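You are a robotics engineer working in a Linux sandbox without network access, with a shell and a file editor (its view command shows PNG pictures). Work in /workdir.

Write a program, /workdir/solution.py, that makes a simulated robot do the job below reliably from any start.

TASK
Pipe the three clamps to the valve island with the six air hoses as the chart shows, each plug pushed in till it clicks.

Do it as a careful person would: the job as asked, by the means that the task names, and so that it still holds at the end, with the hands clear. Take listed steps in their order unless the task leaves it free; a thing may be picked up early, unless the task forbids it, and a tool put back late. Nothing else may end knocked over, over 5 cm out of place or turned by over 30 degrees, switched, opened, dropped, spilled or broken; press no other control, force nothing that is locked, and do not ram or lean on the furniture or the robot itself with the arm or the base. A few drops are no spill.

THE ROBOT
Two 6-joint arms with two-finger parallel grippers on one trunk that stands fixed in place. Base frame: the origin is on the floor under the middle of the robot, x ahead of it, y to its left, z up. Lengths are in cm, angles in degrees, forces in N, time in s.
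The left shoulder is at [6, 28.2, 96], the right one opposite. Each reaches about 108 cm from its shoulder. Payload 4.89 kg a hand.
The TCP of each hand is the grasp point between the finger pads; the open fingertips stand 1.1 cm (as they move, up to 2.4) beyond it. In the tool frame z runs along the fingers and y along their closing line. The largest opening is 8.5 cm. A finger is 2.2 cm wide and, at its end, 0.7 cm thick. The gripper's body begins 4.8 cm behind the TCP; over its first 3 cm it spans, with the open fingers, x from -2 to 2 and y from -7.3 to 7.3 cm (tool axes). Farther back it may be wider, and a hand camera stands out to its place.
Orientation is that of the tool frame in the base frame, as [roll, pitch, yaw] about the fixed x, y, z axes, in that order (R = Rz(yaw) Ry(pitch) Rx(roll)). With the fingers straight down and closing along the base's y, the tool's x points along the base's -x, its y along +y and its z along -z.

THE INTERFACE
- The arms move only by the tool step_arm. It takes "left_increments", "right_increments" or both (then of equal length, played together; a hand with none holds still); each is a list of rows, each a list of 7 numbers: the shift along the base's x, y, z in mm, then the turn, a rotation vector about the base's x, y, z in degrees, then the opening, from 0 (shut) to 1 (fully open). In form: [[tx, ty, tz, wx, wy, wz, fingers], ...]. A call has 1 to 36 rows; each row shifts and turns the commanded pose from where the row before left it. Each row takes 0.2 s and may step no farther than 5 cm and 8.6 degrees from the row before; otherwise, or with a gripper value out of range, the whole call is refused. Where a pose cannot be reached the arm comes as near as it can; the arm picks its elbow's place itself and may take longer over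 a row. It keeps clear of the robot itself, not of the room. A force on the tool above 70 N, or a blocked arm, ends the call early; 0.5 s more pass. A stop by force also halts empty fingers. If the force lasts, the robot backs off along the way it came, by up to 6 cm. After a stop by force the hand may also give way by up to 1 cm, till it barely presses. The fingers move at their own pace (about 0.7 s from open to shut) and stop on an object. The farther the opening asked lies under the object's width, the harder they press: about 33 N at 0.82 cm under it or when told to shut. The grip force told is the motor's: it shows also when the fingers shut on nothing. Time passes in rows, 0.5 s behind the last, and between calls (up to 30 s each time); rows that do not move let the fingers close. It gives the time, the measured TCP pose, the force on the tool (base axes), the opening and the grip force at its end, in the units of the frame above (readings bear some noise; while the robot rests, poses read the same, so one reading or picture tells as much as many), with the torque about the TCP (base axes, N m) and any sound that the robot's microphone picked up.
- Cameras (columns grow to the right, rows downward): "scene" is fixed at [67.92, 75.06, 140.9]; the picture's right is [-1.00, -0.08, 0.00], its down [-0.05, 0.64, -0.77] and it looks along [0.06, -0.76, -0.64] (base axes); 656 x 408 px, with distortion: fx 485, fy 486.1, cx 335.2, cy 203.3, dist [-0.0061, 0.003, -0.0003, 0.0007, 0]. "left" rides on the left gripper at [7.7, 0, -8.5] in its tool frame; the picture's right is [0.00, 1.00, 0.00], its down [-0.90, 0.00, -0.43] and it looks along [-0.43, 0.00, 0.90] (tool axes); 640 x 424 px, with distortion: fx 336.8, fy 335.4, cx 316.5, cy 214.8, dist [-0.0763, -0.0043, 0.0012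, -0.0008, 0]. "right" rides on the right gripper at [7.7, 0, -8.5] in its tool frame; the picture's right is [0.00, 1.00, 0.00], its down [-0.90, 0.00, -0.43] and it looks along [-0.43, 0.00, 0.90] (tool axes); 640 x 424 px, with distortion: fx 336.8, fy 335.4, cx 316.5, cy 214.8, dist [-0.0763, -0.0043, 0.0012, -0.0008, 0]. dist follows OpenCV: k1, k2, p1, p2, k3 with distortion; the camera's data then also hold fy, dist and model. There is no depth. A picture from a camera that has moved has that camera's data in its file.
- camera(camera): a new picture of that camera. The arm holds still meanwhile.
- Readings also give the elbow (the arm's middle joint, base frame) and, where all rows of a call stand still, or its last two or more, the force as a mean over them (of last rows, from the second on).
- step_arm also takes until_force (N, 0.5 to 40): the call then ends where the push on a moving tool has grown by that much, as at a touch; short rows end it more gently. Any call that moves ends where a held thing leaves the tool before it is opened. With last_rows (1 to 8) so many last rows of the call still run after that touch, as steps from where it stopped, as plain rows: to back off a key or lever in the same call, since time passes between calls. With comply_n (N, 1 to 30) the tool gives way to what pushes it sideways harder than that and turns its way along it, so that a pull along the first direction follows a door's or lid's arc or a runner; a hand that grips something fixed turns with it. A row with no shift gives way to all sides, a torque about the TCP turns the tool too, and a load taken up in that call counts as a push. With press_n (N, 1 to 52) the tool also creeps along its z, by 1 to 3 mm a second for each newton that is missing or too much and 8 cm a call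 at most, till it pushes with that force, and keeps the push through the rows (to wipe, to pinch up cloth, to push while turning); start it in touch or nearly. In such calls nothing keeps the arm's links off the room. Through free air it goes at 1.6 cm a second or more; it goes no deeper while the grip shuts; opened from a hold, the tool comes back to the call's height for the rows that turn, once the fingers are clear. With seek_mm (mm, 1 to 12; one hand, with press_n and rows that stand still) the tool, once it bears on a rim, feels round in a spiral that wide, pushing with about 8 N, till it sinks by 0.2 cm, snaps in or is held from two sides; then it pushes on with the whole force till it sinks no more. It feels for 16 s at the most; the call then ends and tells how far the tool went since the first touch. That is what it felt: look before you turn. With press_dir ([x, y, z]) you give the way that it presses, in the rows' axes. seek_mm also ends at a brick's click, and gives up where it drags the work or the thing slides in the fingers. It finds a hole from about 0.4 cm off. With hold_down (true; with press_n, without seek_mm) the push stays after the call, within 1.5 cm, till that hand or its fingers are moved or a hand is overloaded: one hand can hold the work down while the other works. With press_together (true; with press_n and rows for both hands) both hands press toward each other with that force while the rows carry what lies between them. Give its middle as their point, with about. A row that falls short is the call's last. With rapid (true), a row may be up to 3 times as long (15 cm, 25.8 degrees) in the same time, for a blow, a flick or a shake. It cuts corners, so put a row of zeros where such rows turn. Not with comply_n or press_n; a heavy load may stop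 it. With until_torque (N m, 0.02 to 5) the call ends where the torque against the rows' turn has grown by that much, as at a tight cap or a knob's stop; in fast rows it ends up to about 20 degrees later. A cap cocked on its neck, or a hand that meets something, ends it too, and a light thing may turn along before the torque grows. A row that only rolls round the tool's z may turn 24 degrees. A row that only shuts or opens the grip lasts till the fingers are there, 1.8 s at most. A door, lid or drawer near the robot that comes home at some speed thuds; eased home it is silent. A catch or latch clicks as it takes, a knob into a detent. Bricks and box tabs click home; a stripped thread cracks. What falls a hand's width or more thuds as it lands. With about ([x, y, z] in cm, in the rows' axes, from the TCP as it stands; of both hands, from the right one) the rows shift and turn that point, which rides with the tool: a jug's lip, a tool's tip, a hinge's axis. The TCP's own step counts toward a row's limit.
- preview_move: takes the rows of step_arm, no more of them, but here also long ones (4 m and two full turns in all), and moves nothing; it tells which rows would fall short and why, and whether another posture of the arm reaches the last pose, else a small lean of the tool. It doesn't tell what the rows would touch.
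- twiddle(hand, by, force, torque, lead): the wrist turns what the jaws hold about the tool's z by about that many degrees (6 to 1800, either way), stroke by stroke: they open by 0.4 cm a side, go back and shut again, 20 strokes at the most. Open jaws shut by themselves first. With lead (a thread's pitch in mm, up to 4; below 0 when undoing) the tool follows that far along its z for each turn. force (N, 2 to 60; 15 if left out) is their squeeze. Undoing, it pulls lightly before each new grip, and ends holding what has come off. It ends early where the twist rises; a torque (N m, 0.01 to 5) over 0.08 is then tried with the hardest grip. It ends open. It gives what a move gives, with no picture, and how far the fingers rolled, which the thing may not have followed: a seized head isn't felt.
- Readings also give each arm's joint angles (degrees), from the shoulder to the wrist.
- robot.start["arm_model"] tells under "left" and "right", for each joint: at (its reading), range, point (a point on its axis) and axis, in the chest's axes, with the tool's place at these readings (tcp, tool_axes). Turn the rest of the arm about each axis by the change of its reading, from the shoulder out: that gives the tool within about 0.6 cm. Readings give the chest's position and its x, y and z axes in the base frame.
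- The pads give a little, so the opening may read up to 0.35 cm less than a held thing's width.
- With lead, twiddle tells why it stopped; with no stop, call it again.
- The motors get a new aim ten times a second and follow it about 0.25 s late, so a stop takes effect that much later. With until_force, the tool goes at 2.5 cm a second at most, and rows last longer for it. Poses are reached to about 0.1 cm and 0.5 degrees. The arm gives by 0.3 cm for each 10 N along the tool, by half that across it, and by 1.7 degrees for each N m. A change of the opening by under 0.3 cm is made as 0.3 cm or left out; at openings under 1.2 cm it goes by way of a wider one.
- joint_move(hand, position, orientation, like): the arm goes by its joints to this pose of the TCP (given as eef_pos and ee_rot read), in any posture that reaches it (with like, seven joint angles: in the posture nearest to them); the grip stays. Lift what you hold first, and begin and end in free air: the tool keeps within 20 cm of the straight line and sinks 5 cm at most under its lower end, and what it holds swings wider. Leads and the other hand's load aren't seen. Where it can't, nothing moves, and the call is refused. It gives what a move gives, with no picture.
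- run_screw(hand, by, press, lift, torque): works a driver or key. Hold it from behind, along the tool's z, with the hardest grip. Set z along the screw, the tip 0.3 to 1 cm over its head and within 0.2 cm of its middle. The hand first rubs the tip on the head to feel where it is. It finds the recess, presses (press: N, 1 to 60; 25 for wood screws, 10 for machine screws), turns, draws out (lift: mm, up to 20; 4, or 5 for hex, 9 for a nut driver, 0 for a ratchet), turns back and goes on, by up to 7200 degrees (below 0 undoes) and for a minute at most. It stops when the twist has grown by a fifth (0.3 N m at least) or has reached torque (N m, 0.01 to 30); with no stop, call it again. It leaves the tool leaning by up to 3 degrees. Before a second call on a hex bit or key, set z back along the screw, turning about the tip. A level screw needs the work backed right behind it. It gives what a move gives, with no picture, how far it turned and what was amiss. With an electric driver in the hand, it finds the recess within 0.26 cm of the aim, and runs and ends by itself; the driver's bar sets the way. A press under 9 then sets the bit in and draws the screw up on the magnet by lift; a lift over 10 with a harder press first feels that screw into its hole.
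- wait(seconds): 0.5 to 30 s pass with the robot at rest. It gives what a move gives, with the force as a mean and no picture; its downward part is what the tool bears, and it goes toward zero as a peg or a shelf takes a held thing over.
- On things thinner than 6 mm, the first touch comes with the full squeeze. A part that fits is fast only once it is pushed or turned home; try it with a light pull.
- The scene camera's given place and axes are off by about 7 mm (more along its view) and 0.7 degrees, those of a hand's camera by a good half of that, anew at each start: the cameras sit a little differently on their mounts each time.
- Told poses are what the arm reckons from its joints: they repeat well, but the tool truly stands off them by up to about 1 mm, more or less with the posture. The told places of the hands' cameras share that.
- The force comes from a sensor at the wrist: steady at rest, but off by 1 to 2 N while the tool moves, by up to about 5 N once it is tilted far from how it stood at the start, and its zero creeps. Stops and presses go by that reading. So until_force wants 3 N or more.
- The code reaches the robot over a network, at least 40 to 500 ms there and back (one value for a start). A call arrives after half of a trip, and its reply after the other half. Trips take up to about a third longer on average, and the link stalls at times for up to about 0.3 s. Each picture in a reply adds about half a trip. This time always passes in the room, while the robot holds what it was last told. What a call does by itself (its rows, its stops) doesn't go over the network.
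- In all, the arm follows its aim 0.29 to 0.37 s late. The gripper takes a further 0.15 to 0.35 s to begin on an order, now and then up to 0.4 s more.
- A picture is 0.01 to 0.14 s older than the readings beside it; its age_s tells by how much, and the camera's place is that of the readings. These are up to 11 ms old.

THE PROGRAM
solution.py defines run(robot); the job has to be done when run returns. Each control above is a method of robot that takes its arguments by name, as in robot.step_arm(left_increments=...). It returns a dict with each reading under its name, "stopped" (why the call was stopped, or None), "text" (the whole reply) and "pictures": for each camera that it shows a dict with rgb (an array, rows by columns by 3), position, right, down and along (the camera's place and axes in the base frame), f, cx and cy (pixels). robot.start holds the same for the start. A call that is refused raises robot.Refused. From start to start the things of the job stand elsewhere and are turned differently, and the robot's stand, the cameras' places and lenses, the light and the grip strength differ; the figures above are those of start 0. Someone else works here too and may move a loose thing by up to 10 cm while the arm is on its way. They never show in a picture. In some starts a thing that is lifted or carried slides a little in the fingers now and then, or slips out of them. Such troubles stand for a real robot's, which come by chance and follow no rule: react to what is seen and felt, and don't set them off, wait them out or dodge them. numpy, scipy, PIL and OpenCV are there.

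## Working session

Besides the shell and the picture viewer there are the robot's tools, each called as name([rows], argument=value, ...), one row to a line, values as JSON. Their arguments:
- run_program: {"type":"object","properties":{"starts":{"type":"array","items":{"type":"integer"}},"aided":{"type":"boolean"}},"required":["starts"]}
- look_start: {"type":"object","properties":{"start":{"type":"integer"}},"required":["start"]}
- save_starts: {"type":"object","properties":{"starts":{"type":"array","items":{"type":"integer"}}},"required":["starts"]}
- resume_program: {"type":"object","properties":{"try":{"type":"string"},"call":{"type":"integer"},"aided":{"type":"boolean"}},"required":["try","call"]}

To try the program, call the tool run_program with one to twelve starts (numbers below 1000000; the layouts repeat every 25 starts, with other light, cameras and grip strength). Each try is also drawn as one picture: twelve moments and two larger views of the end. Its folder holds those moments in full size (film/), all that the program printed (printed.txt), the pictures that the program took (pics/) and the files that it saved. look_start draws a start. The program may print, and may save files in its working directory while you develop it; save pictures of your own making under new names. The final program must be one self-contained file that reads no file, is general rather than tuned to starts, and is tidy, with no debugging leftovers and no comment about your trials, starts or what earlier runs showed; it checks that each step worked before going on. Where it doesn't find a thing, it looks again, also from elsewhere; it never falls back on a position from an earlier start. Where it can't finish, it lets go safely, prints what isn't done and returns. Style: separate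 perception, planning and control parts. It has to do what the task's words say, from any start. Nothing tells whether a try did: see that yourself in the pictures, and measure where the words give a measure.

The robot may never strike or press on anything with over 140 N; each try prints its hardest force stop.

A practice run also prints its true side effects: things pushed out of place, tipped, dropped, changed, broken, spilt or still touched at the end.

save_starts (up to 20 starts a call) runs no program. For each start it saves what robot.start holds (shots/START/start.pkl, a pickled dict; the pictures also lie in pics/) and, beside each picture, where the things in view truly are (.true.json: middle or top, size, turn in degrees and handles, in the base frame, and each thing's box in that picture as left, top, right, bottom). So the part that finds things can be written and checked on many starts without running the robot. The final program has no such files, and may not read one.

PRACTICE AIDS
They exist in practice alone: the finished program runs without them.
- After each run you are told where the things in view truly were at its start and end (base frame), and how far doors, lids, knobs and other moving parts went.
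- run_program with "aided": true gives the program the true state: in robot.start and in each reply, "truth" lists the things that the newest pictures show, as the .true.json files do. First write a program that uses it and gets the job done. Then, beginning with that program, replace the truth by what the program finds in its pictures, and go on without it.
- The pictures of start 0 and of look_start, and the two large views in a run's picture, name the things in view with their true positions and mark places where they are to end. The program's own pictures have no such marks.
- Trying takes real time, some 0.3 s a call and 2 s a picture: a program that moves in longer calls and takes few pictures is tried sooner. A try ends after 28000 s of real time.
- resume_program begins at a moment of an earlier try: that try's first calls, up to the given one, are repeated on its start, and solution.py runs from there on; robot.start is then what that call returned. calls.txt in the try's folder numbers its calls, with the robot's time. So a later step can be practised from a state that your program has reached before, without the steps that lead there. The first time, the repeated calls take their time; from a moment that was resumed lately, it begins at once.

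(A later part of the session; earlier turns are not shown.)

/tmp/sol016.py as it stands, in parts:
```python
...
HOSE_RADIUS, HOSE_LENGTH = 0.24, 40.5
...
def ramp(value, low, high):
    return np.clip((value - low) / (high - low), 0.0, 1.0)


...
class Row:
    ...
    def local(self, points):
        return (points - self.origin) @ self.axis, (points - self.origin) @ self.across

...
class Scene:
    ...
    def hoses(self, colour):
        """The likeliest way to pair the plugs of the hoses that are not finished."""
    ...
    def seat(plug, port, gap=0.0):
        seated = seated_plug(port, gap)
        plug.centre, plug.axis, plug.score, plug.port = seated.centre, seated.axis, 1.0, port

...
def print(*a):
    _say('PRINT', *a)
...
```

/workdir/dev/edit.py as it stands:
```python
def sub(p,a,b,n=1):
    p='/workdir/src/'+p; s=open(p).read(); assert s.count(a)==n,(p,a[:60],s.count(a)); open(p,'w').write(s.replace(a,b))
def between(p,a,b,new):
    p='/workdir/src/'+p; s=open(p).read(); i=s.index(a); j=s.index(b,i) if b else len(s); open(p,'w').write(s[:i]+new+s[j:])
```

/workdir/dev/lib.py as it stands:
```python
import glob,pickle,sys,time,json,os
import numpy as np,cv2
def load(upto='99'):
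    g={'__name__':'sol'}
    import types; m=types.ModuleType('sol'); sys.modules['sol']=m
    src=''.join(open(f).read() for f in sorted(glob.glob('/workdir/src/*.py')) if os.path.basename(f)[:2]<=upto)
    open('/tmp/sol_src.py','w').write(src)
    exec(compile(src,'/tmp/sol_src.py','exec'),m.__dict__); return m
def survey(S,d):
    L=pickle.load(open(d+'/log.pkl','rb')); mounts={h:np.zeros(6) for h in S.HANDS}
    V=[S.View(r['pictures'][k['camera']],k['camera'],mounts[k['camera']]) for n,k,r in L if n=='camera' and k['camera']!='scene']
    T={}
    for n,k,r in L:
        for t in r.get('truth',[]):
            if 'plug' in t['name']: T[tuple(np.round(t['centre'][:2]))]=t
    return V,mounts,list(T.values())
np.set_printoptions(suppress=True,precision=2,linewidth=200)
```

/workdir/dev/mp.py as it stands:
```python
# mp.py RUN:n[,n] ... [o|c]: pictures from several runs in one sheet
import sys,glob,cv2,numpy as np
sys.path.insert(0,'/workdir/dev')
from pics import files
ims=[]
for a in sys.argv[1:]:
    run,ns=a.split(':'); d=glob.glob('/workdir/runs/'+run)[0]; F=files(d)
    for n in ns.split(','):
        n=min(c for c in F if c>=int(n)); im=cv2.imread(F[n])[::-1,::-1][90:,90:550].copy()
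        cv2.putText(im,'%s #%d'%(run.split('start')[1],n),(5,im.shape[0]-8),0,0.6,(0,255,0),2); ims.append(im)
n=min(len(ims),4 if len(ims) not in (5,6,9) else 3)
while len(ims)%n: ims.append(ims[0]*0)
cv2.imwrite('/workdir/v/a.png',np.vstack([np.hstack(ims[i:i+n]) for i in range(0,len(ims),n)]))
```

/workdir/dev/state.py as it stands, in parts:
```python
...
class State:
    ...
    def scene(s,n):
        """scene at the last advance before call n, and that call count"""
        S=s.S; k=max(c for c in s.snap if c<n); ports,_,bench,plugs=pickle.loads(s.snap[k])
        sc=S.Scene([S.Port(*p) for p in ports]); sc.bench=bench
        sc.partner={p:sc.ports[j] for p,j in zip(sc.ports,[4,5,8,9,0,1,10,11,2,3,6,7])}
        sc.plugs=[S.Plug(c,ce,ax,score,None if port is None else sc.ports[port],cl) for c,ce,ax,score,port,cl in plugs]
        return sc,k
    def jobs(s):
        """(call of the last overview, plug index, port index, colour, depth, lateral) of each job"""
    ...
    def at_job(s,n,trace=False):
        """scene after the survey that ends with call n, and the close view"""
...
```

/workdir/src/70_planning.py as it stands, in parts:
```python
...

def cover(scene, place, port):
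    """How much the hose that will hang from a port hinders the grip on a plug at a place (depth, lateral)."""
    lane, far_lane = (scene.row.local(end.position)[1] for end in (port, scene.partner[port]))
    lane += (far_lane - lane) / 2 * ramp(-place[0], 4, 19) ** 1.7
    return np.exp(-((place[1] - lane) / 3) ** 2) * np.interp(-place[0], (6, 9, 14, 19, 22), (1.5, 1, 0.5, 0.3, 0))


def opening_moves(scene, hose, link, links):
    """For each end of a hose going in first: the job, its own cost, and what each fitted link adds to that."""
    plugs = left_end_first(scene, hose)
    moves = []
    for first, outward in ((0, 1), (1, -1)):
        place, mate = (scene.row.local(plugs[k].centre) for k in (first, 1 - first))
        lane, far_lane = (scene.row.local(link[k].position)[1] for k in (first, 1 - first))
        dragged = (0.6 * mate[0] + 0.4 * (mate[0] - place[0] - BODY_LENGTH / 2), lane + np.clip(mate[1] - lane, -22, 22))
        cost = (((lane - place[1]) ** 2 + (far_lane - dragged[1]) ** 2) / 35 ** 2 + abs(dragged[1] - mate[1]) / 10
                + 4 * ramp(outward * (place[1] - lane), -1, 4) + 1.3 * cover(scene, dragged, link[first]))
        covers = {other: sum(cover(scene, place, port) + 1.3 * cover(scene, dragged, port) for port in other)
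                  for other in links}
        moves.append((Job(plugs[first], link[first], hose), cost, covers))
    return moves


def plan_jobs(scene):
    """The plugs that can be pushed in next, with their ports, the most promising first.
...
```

View /workdir/v/a.png

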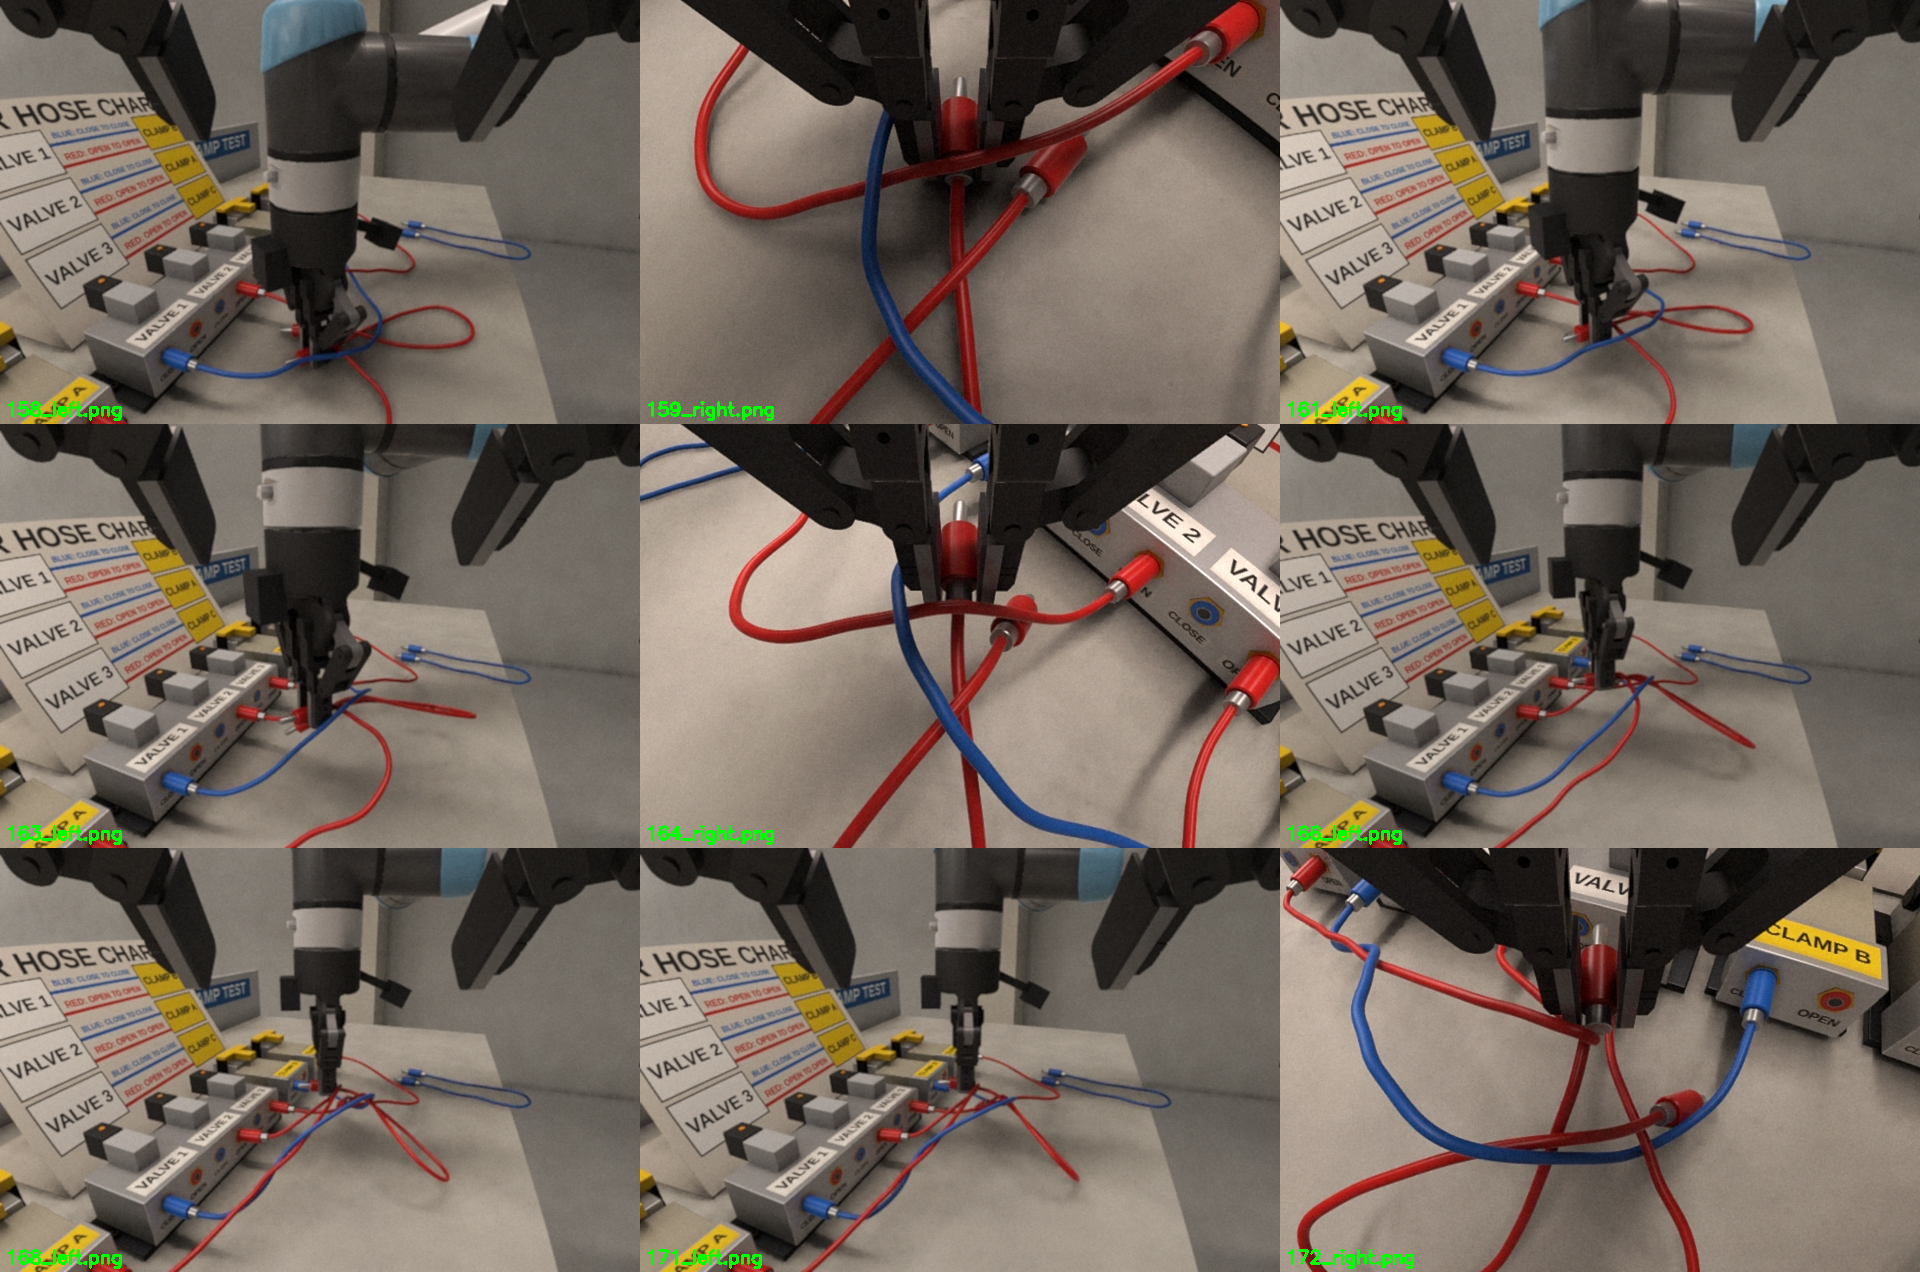

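```bash
cd /workdir && cp /tmp/sol016.py solution.py; python3 dev/mp.py 016_start10:178,179,187,188; cp v/a.png v/b.png; python3 - <<'E'
import cv2,numpy as np
a=cv2.imread('/workdir/v/b.png'); s=cv2.imread('/workdir/start0/pics/000_scene.png')
s=cv2.copyMakeBorder(s,0,0,0,a.shape[1]-s.shape[1],0)
cv2.imwrite('/workdir/v/a.png',np.vstack([a,s]))
E
cat shots/0/pics/*scene.true.json 2>/dev/null | head -c 1500; ls shots/0 shots/0/pics
```

```text
{"time_s": 0.0, "things": [{"name": "blue air hose", "centre": [69.4, 34.3, 74.3], "corners": [[79.7, 35.0, 74.7], [62.6, 38.2, 74.2], [61.3, 33.5, 74.2], [78.8, 30.2, 74.7]], "top_z": 74.7, "box": [278, 339, 400, 398]}, {"name": "blue hose plug", "centre": [82.0, 34.6, 74.7], "size": [1.5, 1.5, 4.9], "yaw": -100.0, "tilt": 90, "foot_top_z": [74.0, 75.5], "box": [249, 356, 280, 369]}, {"name": "blue hose plug", "centre": [81.1, 29.8, 74.7], "size": [1.5, 1.5, 4.9], "yaw": -100.0, "tilt": 90, "foot_top_z": [74.0, 75.5], "box": [260, 331, 290, 344]}, {"name": "red air hose", "centre": [71.5, 19.0, 74.3], "corners": [[81.8, 18.3, 74.7], [64.9, 23.2, 74.2], [63.4, 19.1, 74.2], [80.4, 13.7, 74.7]], "top_z": 74.7, "box": [281, 263, 387, 315]}, {"name": "red hose plug", "centre": [84.1, 17.6, 74.7], "size": [1.5, 1.5, 4.9], "yaw": -107.0, "tilt": 90, "foot_top_z": [74.0, 75.5], "box": [258, 273, 283, 285]}, {"name": "red hose plug", "centre": [82.6, 13.0, 74.7], "size": [1.5, 1.5, 4.9], "yaw": -107.0, "tilt": 90, "foot_top_z": [74.0, 75.5], "box": [270, 256, 295, 266]}, {"name": "red air hose", "centre": [67.9, 9.2, 74.3], "corners": [[78.0, 7.5, 74.7], [61.7, 14.1, 74.2], [59.7, 10.2, 74.2], [76.1, 3.1, 74.7]], "top_z": 74.7, "box": [309, 226, 405, 275]}, {"name": "red hose plug", "centre": [80.2, 6.5, 74.7], "size": [1.5, 1.5, 4.9], "yaw":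 -113.0, "tilt": 90, "foot_top_z": [74.0, 75.5], "box": [289, 232, 311, 244]}, {"name": "red hose plug", "centre": [78.2, 2.1, 74.7], "size": [1shots/0:
pics
start.pkl

shots/0/pics:
000_left.json
000_left.png
000_left.true.json
000_right.json
000_right.png
000_right.true.json
000_scene.json
000_scene.png
000_scene.true.json
```

View /workdir/v/a.png

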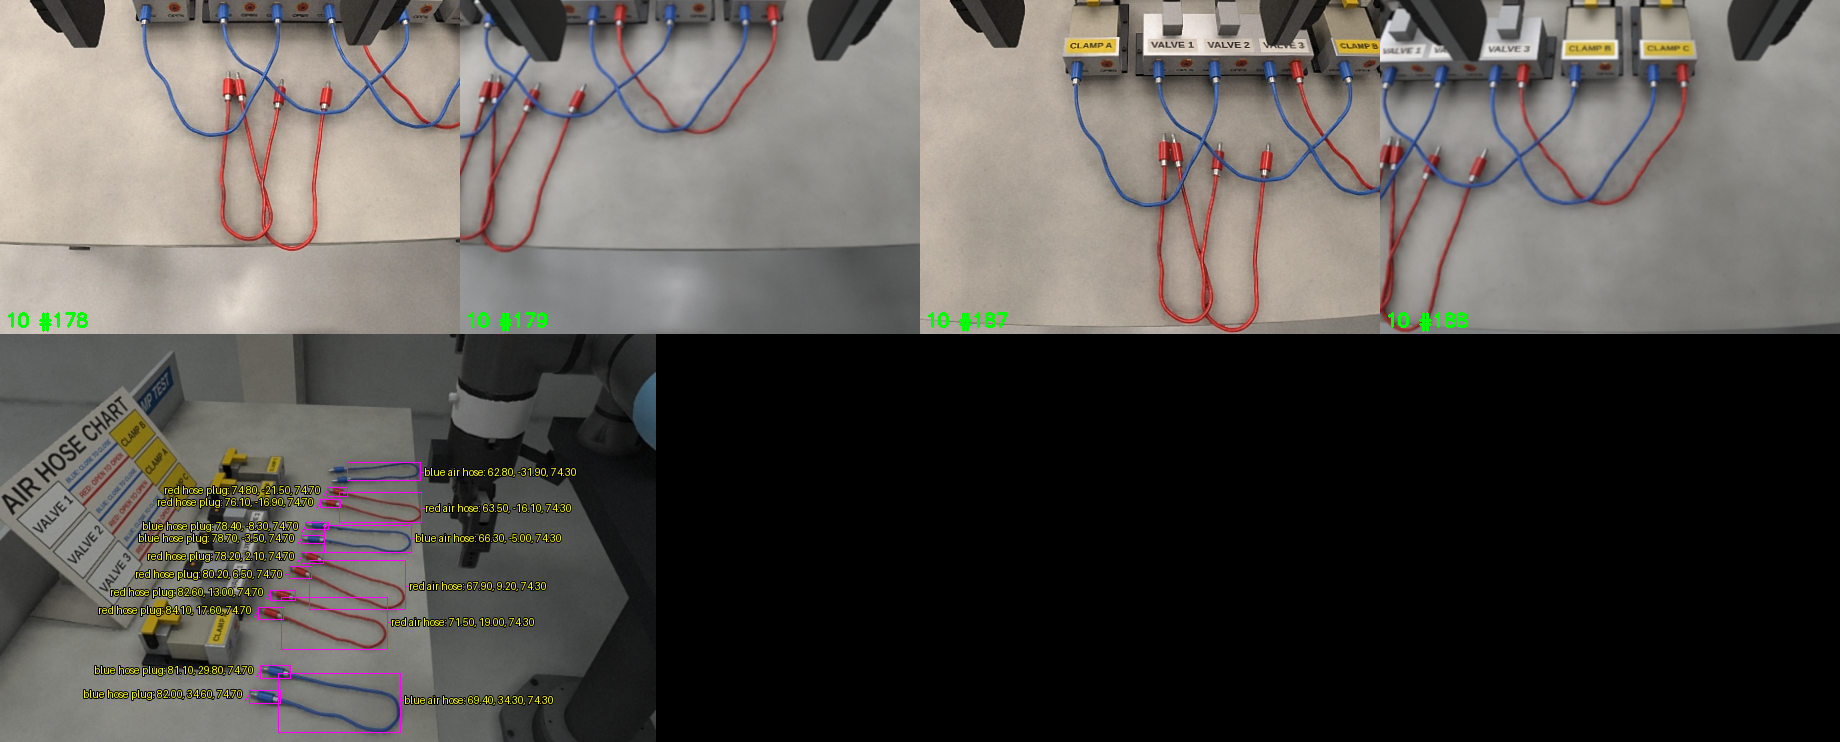

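```bash
cd /workdir && ls shots | tr '\n' ' '; python3 - <<'E'
import json
for n in (1,4):
  for t in json.load(open('/workdir/shots/%d/pics/000_scene.true.json'%n))['things']:
    if 'hose' not in t['name']: print(n,t['name'],t.get('centre'),t.get('size'))
E
python3 - <<'E'
import pickle
s=pickle.load(open('/workdir/shots/1/start.pkl','rb')); print(s['arm_model']['left']['range'],s['arm_model']['left']['at'])
E
```

```text
0 1 10 11 12 13 14 15 16 17 18 19 2 20 21 22 23 24 25 26 3 4 5 50 6 7 8 9 [[-170.0, 170.0], [-95.0, 112.0], [0.0, 0.0], [2.0, 164.0], [-66.0, 273.0], [-170.0, 170.0], [-175.0, 175.0]] [-7.46, 13.72, 0.0, 86.7, 100.41, 89.99, -7.46]
```

```bash
cd /workdir && grep -h '^ports' runs/01[56]_*/log.txt | cut -c1-60 | paste - <(ls -d runs/01[56]_*) ; grep -h '^JOB' runs/016_start1/log.txt | awk '{print $4,$5,$6,$7}' | sort -n | uniq | head -20; python3 - <<'E'
import json,glob
for n in range(25):
  T={}
  for f in glob.glob('/workdir/shots/%d/pics/*.true.json'%n):
    for t in json.load(open(f))['things']:
      if 'air hose' in t['name']: T[tuple(t['centre'])]=t
  print(n,len(T),' '.join('%s(%.0f,%.0f)'%(t['name'][0],*t['centre'][:2]) for t in sorted(T.values(),key=lambda t:-t['centre'][1])))
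E
```

```text
ports [83.5  27.56 77.93] [ 83.61 -26.55  77.93] {'left': ar	runs/015_start1
ports [78.43 37.62 78.  ] [ 78.51 -16.59  78.  ] {'left': ar	runs/015_start10
ports [88.53 22.47 77.97] [ 88.5  -31.66  77.95] {'left': ar	runs/015_start12
ports [83.45 32.62 77.91] [ 83.67 -21.67  77.93] {'left': ar	runs/015_start14
ports [78.56 22.57 78.01] [ 78.5  -31.49  78.  ] {'left': ar	runs/015_start15
ports [88.53 17.6  77.98] [ 88.73 -36.61  77.99] {'left': ar	runs/015_start21
ports [83.5  27.48 77.94] [ 83.65 -26.65  77.94] {'left': ar	runs/015_start22
ports [83.56 32.69 77.97] [ 83.5  -21.53  77.98] {'left': ar	runs/015_start24
ports [88.55 32.56 77.98] [ 88.6  -21.62  78.  ] {'left': ar	runs/015_start4
ports [83.49 27.57 77.94] [ 83.61 -26.56  77.94] {'left': ar	runs/016_start1
ports [78.47 37.6  78.01] [ 78.58 -16.61  78.01] {'left': ar	runs/016_start10
ports [83.47 32.62 77.91] [ 83.65 -21.67  77.93] {'left': ar	runs/016_start14
ports [78.55 22.56 78.  ] [ 78.52 -31.5   77.99] {'left': ar	runs/016_start15
ports [88.5  17.59 77.98] [ 88.77 -36.62  77.98] {'left': ar	runs/016_start21
ports [83.51 27.49 77.99] [ 83.6  -26.64  78.  ] {'left': ar	runs/016_start22
ports [83.56 37.54 78.04] [ 83.6  -16.69  78.05] {'left': ar	runs/016_start23
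ports [83.56 32.66 77.97] [ 83.55 -21.56  77.96] {'left': ar	runs/016_start24
ports [88.56 32.58 77.99] [ 88.55 -21.6   78.  ] {'left': ar	runs/016_start4
   
0 [83.49 27.57 77.94]
1 [83.54 23.37 77.94]
2 [83.52 15.97 77.93]
3 [83.56 11.98 77.95]
4 [83.51 7.98 77.95]
5 [83.55 4. 77.96]
6 [83.52 0. 77.95]
7 [83.56 -3.99 77.95]
8 [ 83.54 -11.38
9 [ 83.58 -15.57
10 [ 83.55 -22.37
11 [ 83.61 -26.56
0 6 b(69,34) r(72,19) r(68,9) b(66,-5) r(64,-16) b(63,-32)
1 6 b(70,39) r(58,13) r(67,9) b(58,-2) r(66,-12) b(61,-25)
2 6 b(66,26) r(62,12) r(71,-5) b(64,-10) r(69,-23) b(66,-39)
3 6 b(70,31) r(69,14) r(70,-1) b(71,-11) r(68,-19) b(69,-38)
4 6 b(68,35) r(68,21) r(73,18) b(62,-1) r(66,-6) b(72,-14)
5 6 b(57,40) r(58,19) r(62,7) b(61,-1) r(59,-12) b(63,-30)
6 6 r(65,20) b(66,19) r(63,-0) b(57,-16) r(63,-26) b(55,-40)
7 6 b(64,44) r(62,26) r(59,14) b(67,4) r(62,-5) b(50,-15)
8 6 b(68,24) r(61,5) r(65,-8) b(63,-14) r(60,-26) b(50,-32)
9 6 b(60,35) r(61,22) r(64,14) b(62,-2) r(63,-14) b(74,-28)
10 6 b(54,31) r(54,24) r(53,18) b(60,12) r(59,0) b(51,-13)
11 6 b(57,43) r(61,18) r(55,11) b(55,-0) r(61,-14) b(64,-27)
12 6 b(80,28) r(65,12) r(66,2) b(70,-9) r(61,-16) b(65,-35)
13 6 b(64,16) r(66,13) r(63,3) b(61,-10) r(50,-15) b(66,-26)
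14 6 b(68,33) r(64,24) r(67,20) b(59,-1) r(57,-5) b(64,-15)
15 6 b(50,10) r(58,8) r(56,-2) b(63,-13) r(58,-24) b(66,-30)
16 6 b(63,27) r(72,4) r(71,-5) b(70,-10) b(74,-29) r(71,-31)
17 6 b(71,29) r(64,20) r(69,9) b(71,-8) b(73,-19) r(64,-20)
18 6 b(64,39) r(67,20) r(60,7) b(59,0) r(65,-16) b(71,-28)
19 6 b(66,22) r(55,11) r(55,-4) b(53,-16) r(63,-20) b(55,-28)
20 6 b(62,38) r(64,25) r(60,14) b(64,3) r(66,-15) b(61,-24)
21 6 b(71,20) r(73,4) r(66,-2) b(66,-5) r(67,-29) b(60,-40)
22 6 b(66,37) r(66,18) b(58,-0) r(65,-1) r(66,-15) b(55,-27)
23 6 b(65,37) r(64,19) r(66,16) b(65,-2) r(67,-15) b(60,-18)
24 6 b(59,30) r(68,29) r(65,16) b(60,-1) r(50,-4) b(65,-23)
```

```bash
cd /workdir/dev && python3 - <<'E'
from edit import *
between('70_planning.py','def cover(scene','def opening_moves(','''def hanging_lane(scene, depth, port):
    """How far to the left a fitted hose that hangs from a port runs at a depth."""
    lane, far_lane = (scene.row.local(end.position)[1] for end in (port, scene.partner[port]))
    return lane + (far_lane - lane) / 2 * ramp(-depth, 4, 19) ** 1.7


def cover(scene, place, port):
    """How much the hose that will hang from a port hinders the grip on a plug at a place (depth, lateral)."""
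    weight = np.interp(-place[0], (6, 9, 14, 19, 22), (1.5, 1, 0.5, 0.3, 0))
    return weight * np.exp(-((place[1] - hanging_lane(scene, place[0], port)) / 3) ** 2)


def hooking(scene, place, port, link):
    """How likely a plug inside the bow of a link's hose is to pull that hose taut on its way to a port."""
    left, right = (hanging_lane(scene, place[0], end) for end in link)
    inside = ramp(np.minimum(left - place[1], place[1] - right), -2, 1) * ramp(place[0], -21, -17)
    span = sum(np.hypot((port.position - end.position) @ scene.row.across, 6) for end in link)
    return inside * ramp(span - HOSE_LENGTH, -3, 8)


''')
sub('70_planning.py','''        covers = {other: sum(cover(scene, place, port) + 1.3 * cover(scene, dragged, port) for port in other)
                  for other in links}''','''        covers = {other: sum(cover(scene, place, port) + 1.3 * cover(scene, dragged, port) for port in other)
                  + 3 * (hooking(scene, place, link[first], other) + hooking(scene, mate, link[1 - first], other))
                  for other in links}''')
E
cat > t13.py <<'E'
from state import *
S=load(); H=S.hooking
for name in sys.argv[1:]:
    R=State(S,name); n=R.jobs()[0][0]; sc,_=R.at_job(n,True)
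    print(name,' '.join('%s(%.0f,%.0f|%.0f,%.0f)'%(c[0],*sc.row.local(h.plugs[0].centre),*sc.row.local(h.plugs[1].centre)) for c in S.COLOURS for h in sc.hoses(c)))
    keep=[(p,p.centre,p.axis) for p in sc.plugs]
    for on in (0,1):
        S.hooking=H if on else (lambda *a:0)
        for p,c,a in keep: p.centre,p.axis,p.port=c,a,None
        out=[]; done=[]
        for _ in range(6):
            J=S.plan_jobs(sc)
            if not J: break
            j=J[0]; m=[p for p in j.hose.plugs if p is not j.plug][0]; q=sc.partner[j.port]
            hk=[sum(H(sc,sc.row.local(p.centre),t,l) for l in done) for p,t in ((j.plug,j.port),(m,q))]
            cv=[sum(S.cover(sc,sc.row.local(p.centre),e) for l in done for e in l) for p in (j.plug,m)]
            out.append('%s%.0f>%d%s%s'%(j.plug.colour[0],sc.row.local(j.plug.centre)[1],sc.ports.index(j.port),' c%.1f,%.1f'%tuple(cv) if max(cv)>.3 else '',' H%.1f,%.1f'%tuple(hk) if max(hk)>.1 else ''))
            sc.seat(j.plug,j.port); sc.seat(m,q); done.append(tuple(sorted((j.port,q),key=sc.ports.index)))
        print('   ',on,' | '.join(out))
E
python3 t13.py 016_start{1,4,10,14,15,21,22,23,24} 015_start12
```

```text
016_start1 b(-10,-23|-10,-28) b(-14,-6|-14,-1) b(-5,30|-3,34) r(-13,13|-14,17) r(-5,14|-5,9) r(-6,-18|-5,-13)
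    0 r-18>11 | r9>9 | r13>5 | b-6>2 H0.2,0.0 | b-23>6 c0.7,0.2 | b30>4
    1 r-18>11 | r9>9 | r13>5 | b-6>2 H0.2,0.0 | b-23>6 c0.7,0.2 | b30>4
016_start4 b(-4,-19|-5,-24) b(-16,-1|-14,-5) b(-9,31|-9,26) r(-9,14|-9,19) r(-11,-16|-15,-20) r(-7,4|-5,8)
    0 r-16>7 | r8>3 | r14>5 | b-5>8 H0.0,0.2 | b-19>6 c0.6,0.5 | b26>4
    1 r-16>7 | r8>3 | r14>5 | b-5>8 H0.0,0.2 | b-19>6 c0.6,0.5 | b26>4
016_start10 b(-12,22|-13,27) b(-7,4|-6,-1) b(-16,-21|-16,-26) r(-14,8|-14,3) r(-8,-8|-8,-12) r(-12,13|-12,15)
    0 r-12>11 | r13>9 | b-1>8 c0.4,0.0 H0.0,0.2 | b22>4 | r8>1 c0.7,0.4 H0.7,0.0 | b-21>6 c0.3,0.0
    1 r-12>11 | r8>3 | b-1>8 c0.4,0.0 H0.0,0.2 | b22>4 | r15>1 c0.2,0.7 | b-21>6 c0.3,0.0
016_start14 b(-14,-1|-12,-5) b(-5,32|-4,27) b(-11,-28|-8,-24) r(-17,-17|-15,-14) r(-7,18|-7,21) r(-9,5|-8,7)
    0 r7>9 | b27>4 | r18>5 | b-1>2 H0.2,0.0 | b-24>6 | r-14>7
    1 r7>9 | b27>4 | r18>5 | b-1>2 H0.2,0.0 | b-24>6 | r-14>7
016_start15 b(-16,11|-16,16) b(-4,-5|-4,-10) b(-5,-34|-2,-30) r(-10,5|-10,-0) r(-10,-12|-8,-17) r(-9,12|-9,16)
    0 b16>0 | r16>1 c0.0,0.5 | b-10>8 | r-12>7 | r5>3 c0.9,0.0 H0.0,0.2 | b-30>6 c0.5,0.0
    1 b16>0 | r16>1 c0.0,0.5 | b-10>8 | r-12>7 | r5>3 c0.9,0.0 H0.0,0.2 | b-30>6 c0.5,0.0
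016_start21 b(-5,31|-7,36) b(-14,-5|-11,-1) b(-18,-24|-17,-28) r(-8,5|-5,9) r(-10,-15|-9,-19) r(-12,13|-15,16)
    0 r-15>7 | r9>3 | r13>5 | b-1>2 H0.2,0.0 | b31>4 | b-24>6
    1 r-15>7 | r9>3 | r13>5 | b-1>2 H0.2,0.0 | b31>4 | b-24>6
016_start22 b(-17,-32|-16,-27) b(-15,-7|-13,-3) b(-5,33|-7,29) r(-6,-16|-7,-20) r(-9,6|-6,2) r(-5,17|-7,12)
    0 r12>5 | b-7>8 | r-16>7 | r2>9 c0.8,0.9 H0.2,0.0 | b-27>6 | b29>4
    1 r12>5 | b-7>8 | r-16>7 | r2>9 c0.8,0.9 H0.2,0.0 | b-27>6 | b29>4
016_start23 b(-13,-32|-11,-29) b(-6,25|-7,30) b(-9,-5|-7,-9) r(-6,-21|-9,-17) r(-6,2|-5,4) r(-12,17|-10,17)
    0 b-9>8 | r-17>7 | r2>9 H0.2,0.0 | b-32>6 | b25>4 | r17>5
    1 b-9>8 | r-17>7 | r2>9 H0.2,0.0 | b-32>6 | b25>4 | r17>5
016_start24 b(-13,27|-14,32) b(-12,-9|-12,-5) b(-8,-23|-6,-28) r(-22,-7|-22,-12) r(-7,16|-4,20) r(-7,7|-6,11)
    0 r7>9 | r16>5 | b-5>2 c0.0,0.4 H0.2,0.0 | b-23>6 | b27>4 | r-7>7
    1 r7>9 | r16>5 | b-5>2 c0.0,0.4 H0.2,0.0 | b-23>6 | b27>4 | r-7>7
015_start12 b(-6,-3|-7,-8) b(-12,-34|-11,-30) b(2,38|3,33) r(-16,-12|-17,-17) r(-11,8|-11,3) r(-12,18|-12,14)
    0 r8>3 | r14>5 | b-8>8 H0.0,0.2 | b33>4 | r-12>7 | b-30>6
    1 r8>3 | r14>5 | b-8>8 H0.0,0.2 | b33>4 | r-12>7 | b-30>6
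```

```bash
cd /workdir/dev && sed -i 's/place\[1\] - right), -2, 1)/place[1] - right), -6, 1)/; s/ramp(span - HOSE_LENGTH, -3, 8)/ramp(span - HOSE_LENGTH, 0, 10)/' ../src/70_planning.py && python3 t13.py 016_start{1,4,10,14,15,21,22,23,24} 015_start12 | grep -v '^    0'
```

```text
016_start1 b(-10,-23|-10,-28) b(-14,-6|-14,-1) b(-5,30|-3,34) r(-13,13|-14,17) r(-5,14|-5,9) r(-6,-18|-5,-13)
    1 b-6>2 | b-23>6 | r-13>7 c1.1,0.2 | r9>9 c0.0,1.2 | r13>5 | b30>4
016_start4 b(-4,-19|-5,-24) b(-16,-1|-14,-5) b(-9,31|-9,26) r(-9,14|-9,19) r(-11,-16|-15,-20) r(-7,4|-5,8)
    1 r-16>7 | r8>3 | r14>5 | b-5>8 | b-19>6 c0.6,0.5 | b26>4
016_start10 b(-12,22|-13,27) b(-7,4|-6,-1) b(-16,-21|-16,-26) r(-14,8|-14,3) r(-8,-8|-8,-12) r(-12,13|-12,15)
    1 r-12>11 | r8>3 | b-1>8 c0.4,0.0 | b22>4 | r15>1 c0.2,0.7 H0.1,0.0 | b-21>6 c0.3,0.0
016_start14 b(-14,-1|-12,-5) b(-5,32|-4,27) b(-11,-28|-8,-24) r(-17,-17|-15,-14) r(-7,18|-7,21) r(-9,5|-8,7)
    1 r7>9 | b27>4 | r18>5 | b-1>2 | b-24>6 | r-14>7
016_start15 b(-16,11|-16,16) b(-4,-5|-4,-10) b(-5,-34|-2,-30) r(-10,5|-10,-0) r(-10,-12|-8,-17) r(-9,12|-9,16)
    1 b16>0 | r16>1 c0.0,0.5 | b-10>8 | r-12>7 | r5>3 c0.9,0.0 | b-30>6 c0.5,0.0
016_start21 b(-5,31|-7,36) b(-14,-5|-11,-1) b(-18,-24|-17,-28) r(-8,5|-5,9) r(-10,-15|-9,-19) r(-12,13|-15,16)
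    1 r-15>7 | r9>3 | r13>5 | b-1>2 | b31>4 | b-24>6
016_start22 b(-17,-32|-16,-27) b(-15,-7|-13,-3) b(-5,33|-7,29) r(-6,-16|-7,-20) r(-9,6|-6,2) r(-5,17|-7,12)
    1 r-16>7 | r2>9 | r12>5 c1.1,0.0 | b29>4 | b-3>2 c0.0,0.5 | b-27>6
016_start23 b(-13,-32|-11,-29) b(-6,25|-7,30) b(-9,-5|-7,-9) r(-6,-21|-9,-17) r(-6,2|-5,4) r(-12,17|-10,17)
    1 b-9>8 | r-17>7 | r2>9 | b-32>6 | b25>4 | r17>5
016_start24 b(-13,27|-14,32) b(-12,-9|-12,-5) b(-8,-23|-6,-28) r(-22,-7|-22,-12) r(-7,16|-4,20) r(-7,7|-6,11)
    1 r7>9 | r16>5 | b-5>2 c0.0,0.4 | b-23>6 | b27>4 | r-7>7
015_start12 b(-6,-3|-7,-8) b(-12,-34|-11,-30) b(2,38|3,33) r(-16,-12|-17,-17) r(-11,8|-11,3) r(-12,18|-12,14)
    1 r8>3 | r14>5 | b-8>8 | b33>4 | r-12>7 | b-30>6
```

```bash
cd /workdir && python3 - <<'E'
import glob,re
M=[]
for f in sorted(glob.glob('runs/01[56]_*/log.txt')):
    last=None; seated=set()
    for l in open(f):
        if l.startswith('SURVEY'): last=l
        m=re.match(r'JOB (\d+) [rb]\(',l)
        if m:
            loose={int(x) for x in re.findall(r'(\d+)[rb]\(',last)}
            for a,b,v,mm in re.findall(r'(\d+)-(\d+) v(-?\d+) m(\d+)',last):
                if m[1] in (a,b) and not {int(a),int(b)}<=loose: M.append((int(mm),int(v),f[5:16]))
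M=sorted(set(M)); print(M[:25]); print(sorted(set((v,m,f) for m,v,f in M))[:20])
E
grep -A3 'left the tool' runs/016_start22/log.txt | cut -c1-200 | head -8
```

```text
[(5, 11, '016_start14'), (12, 11, '015_start10'), (12, 11, '015_start14'), (14, 0, '015_start4/'), (14, 9, '016_start21'), (14, 9, '016_start24'), (15, 9, '015_start24'), (15, 11, '015_start12'), (15, 12, '015_start1/'), (16, 0, '015_start15'), (16, 11, '015_start1/'), (16, 11, '015_start10'), (16, 11, '015_start22'), (16, 11, '016_start22'), (16, 12, '015_start24'), (16, 12, '016_start24'), (17, 0, '015_start15'), (17, 0, '015_start4/'), (17, 11, '015_start10'), (17, 12, '015_start12'), (18, 0, '015_start15'), (18, 0, '015_start4/'), (18, 11, '015_start22'), (18, 12, '015_start10'), (18, 12, '015_start22')]
[(0, 14, '015_start4/'), (0, 16, '015_start15'), (0, 17, '015_start15'), (0, 17, '015_start4/'), (0, 18, '015_start15'), (0, 18, '015_start4/'), (0, 99, '015_start15'), (6, 99, '016_start1/'), (7, 99, '016_start22'), (7, 99, '016_start4/'), (9, 14, '016_start21'), (9, 14, '016_start24'), (9, 15, '015_start24'), (9, 22, '016_start23'), (9, 23, '015_start4/'), (9, 26, '015_start4/'), (9, 28, '016_start4/'), (9, 31, '015_start14'), (9, 99, '015_start22'), (9, 99, '016_start14')]
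  #178 t389(5) l n14  [75.96 27.33 84.46] [ 179.9   14.9 -135.5] F[-0.8, 0.4, 0.1] o0.00/36  stopped in row 6 (left hand): the held thing left the tool; the commanded pose is now the measured one 
PRINT Looking again: stopped in row 6 (left hand): the held thing left the tool; the commanded pose is now the measured one
  #179 t390(1) l n1  [75.97 27.32 84.41] [ 179.9   14.9 -135.6] F[-0.7, 0.4, 0.0] o1.48/0   
  #180 t393(3) l n12 {'until_force': 4.5} [75.98 27.33 90.14] [ 179.9   14.9 -135.6] F[-1.1, 0.6, -0.4] o1.48/0   
  #181 t396(2) lr n7     
--
  #280 t613(21) r n17  [66.15 -3.36 84.43] [-179.8   15.4 -179.9] F[1.8, -0.2, 0.8] o1.40/43 pop, thud stopped in row 13 (right hand): the held thing left the tool; the commanded pose is now the measu
PRINT Looking again: stopped in row 13 (right hand): the held thing left the tool; the commanded pose is now the measured one
```

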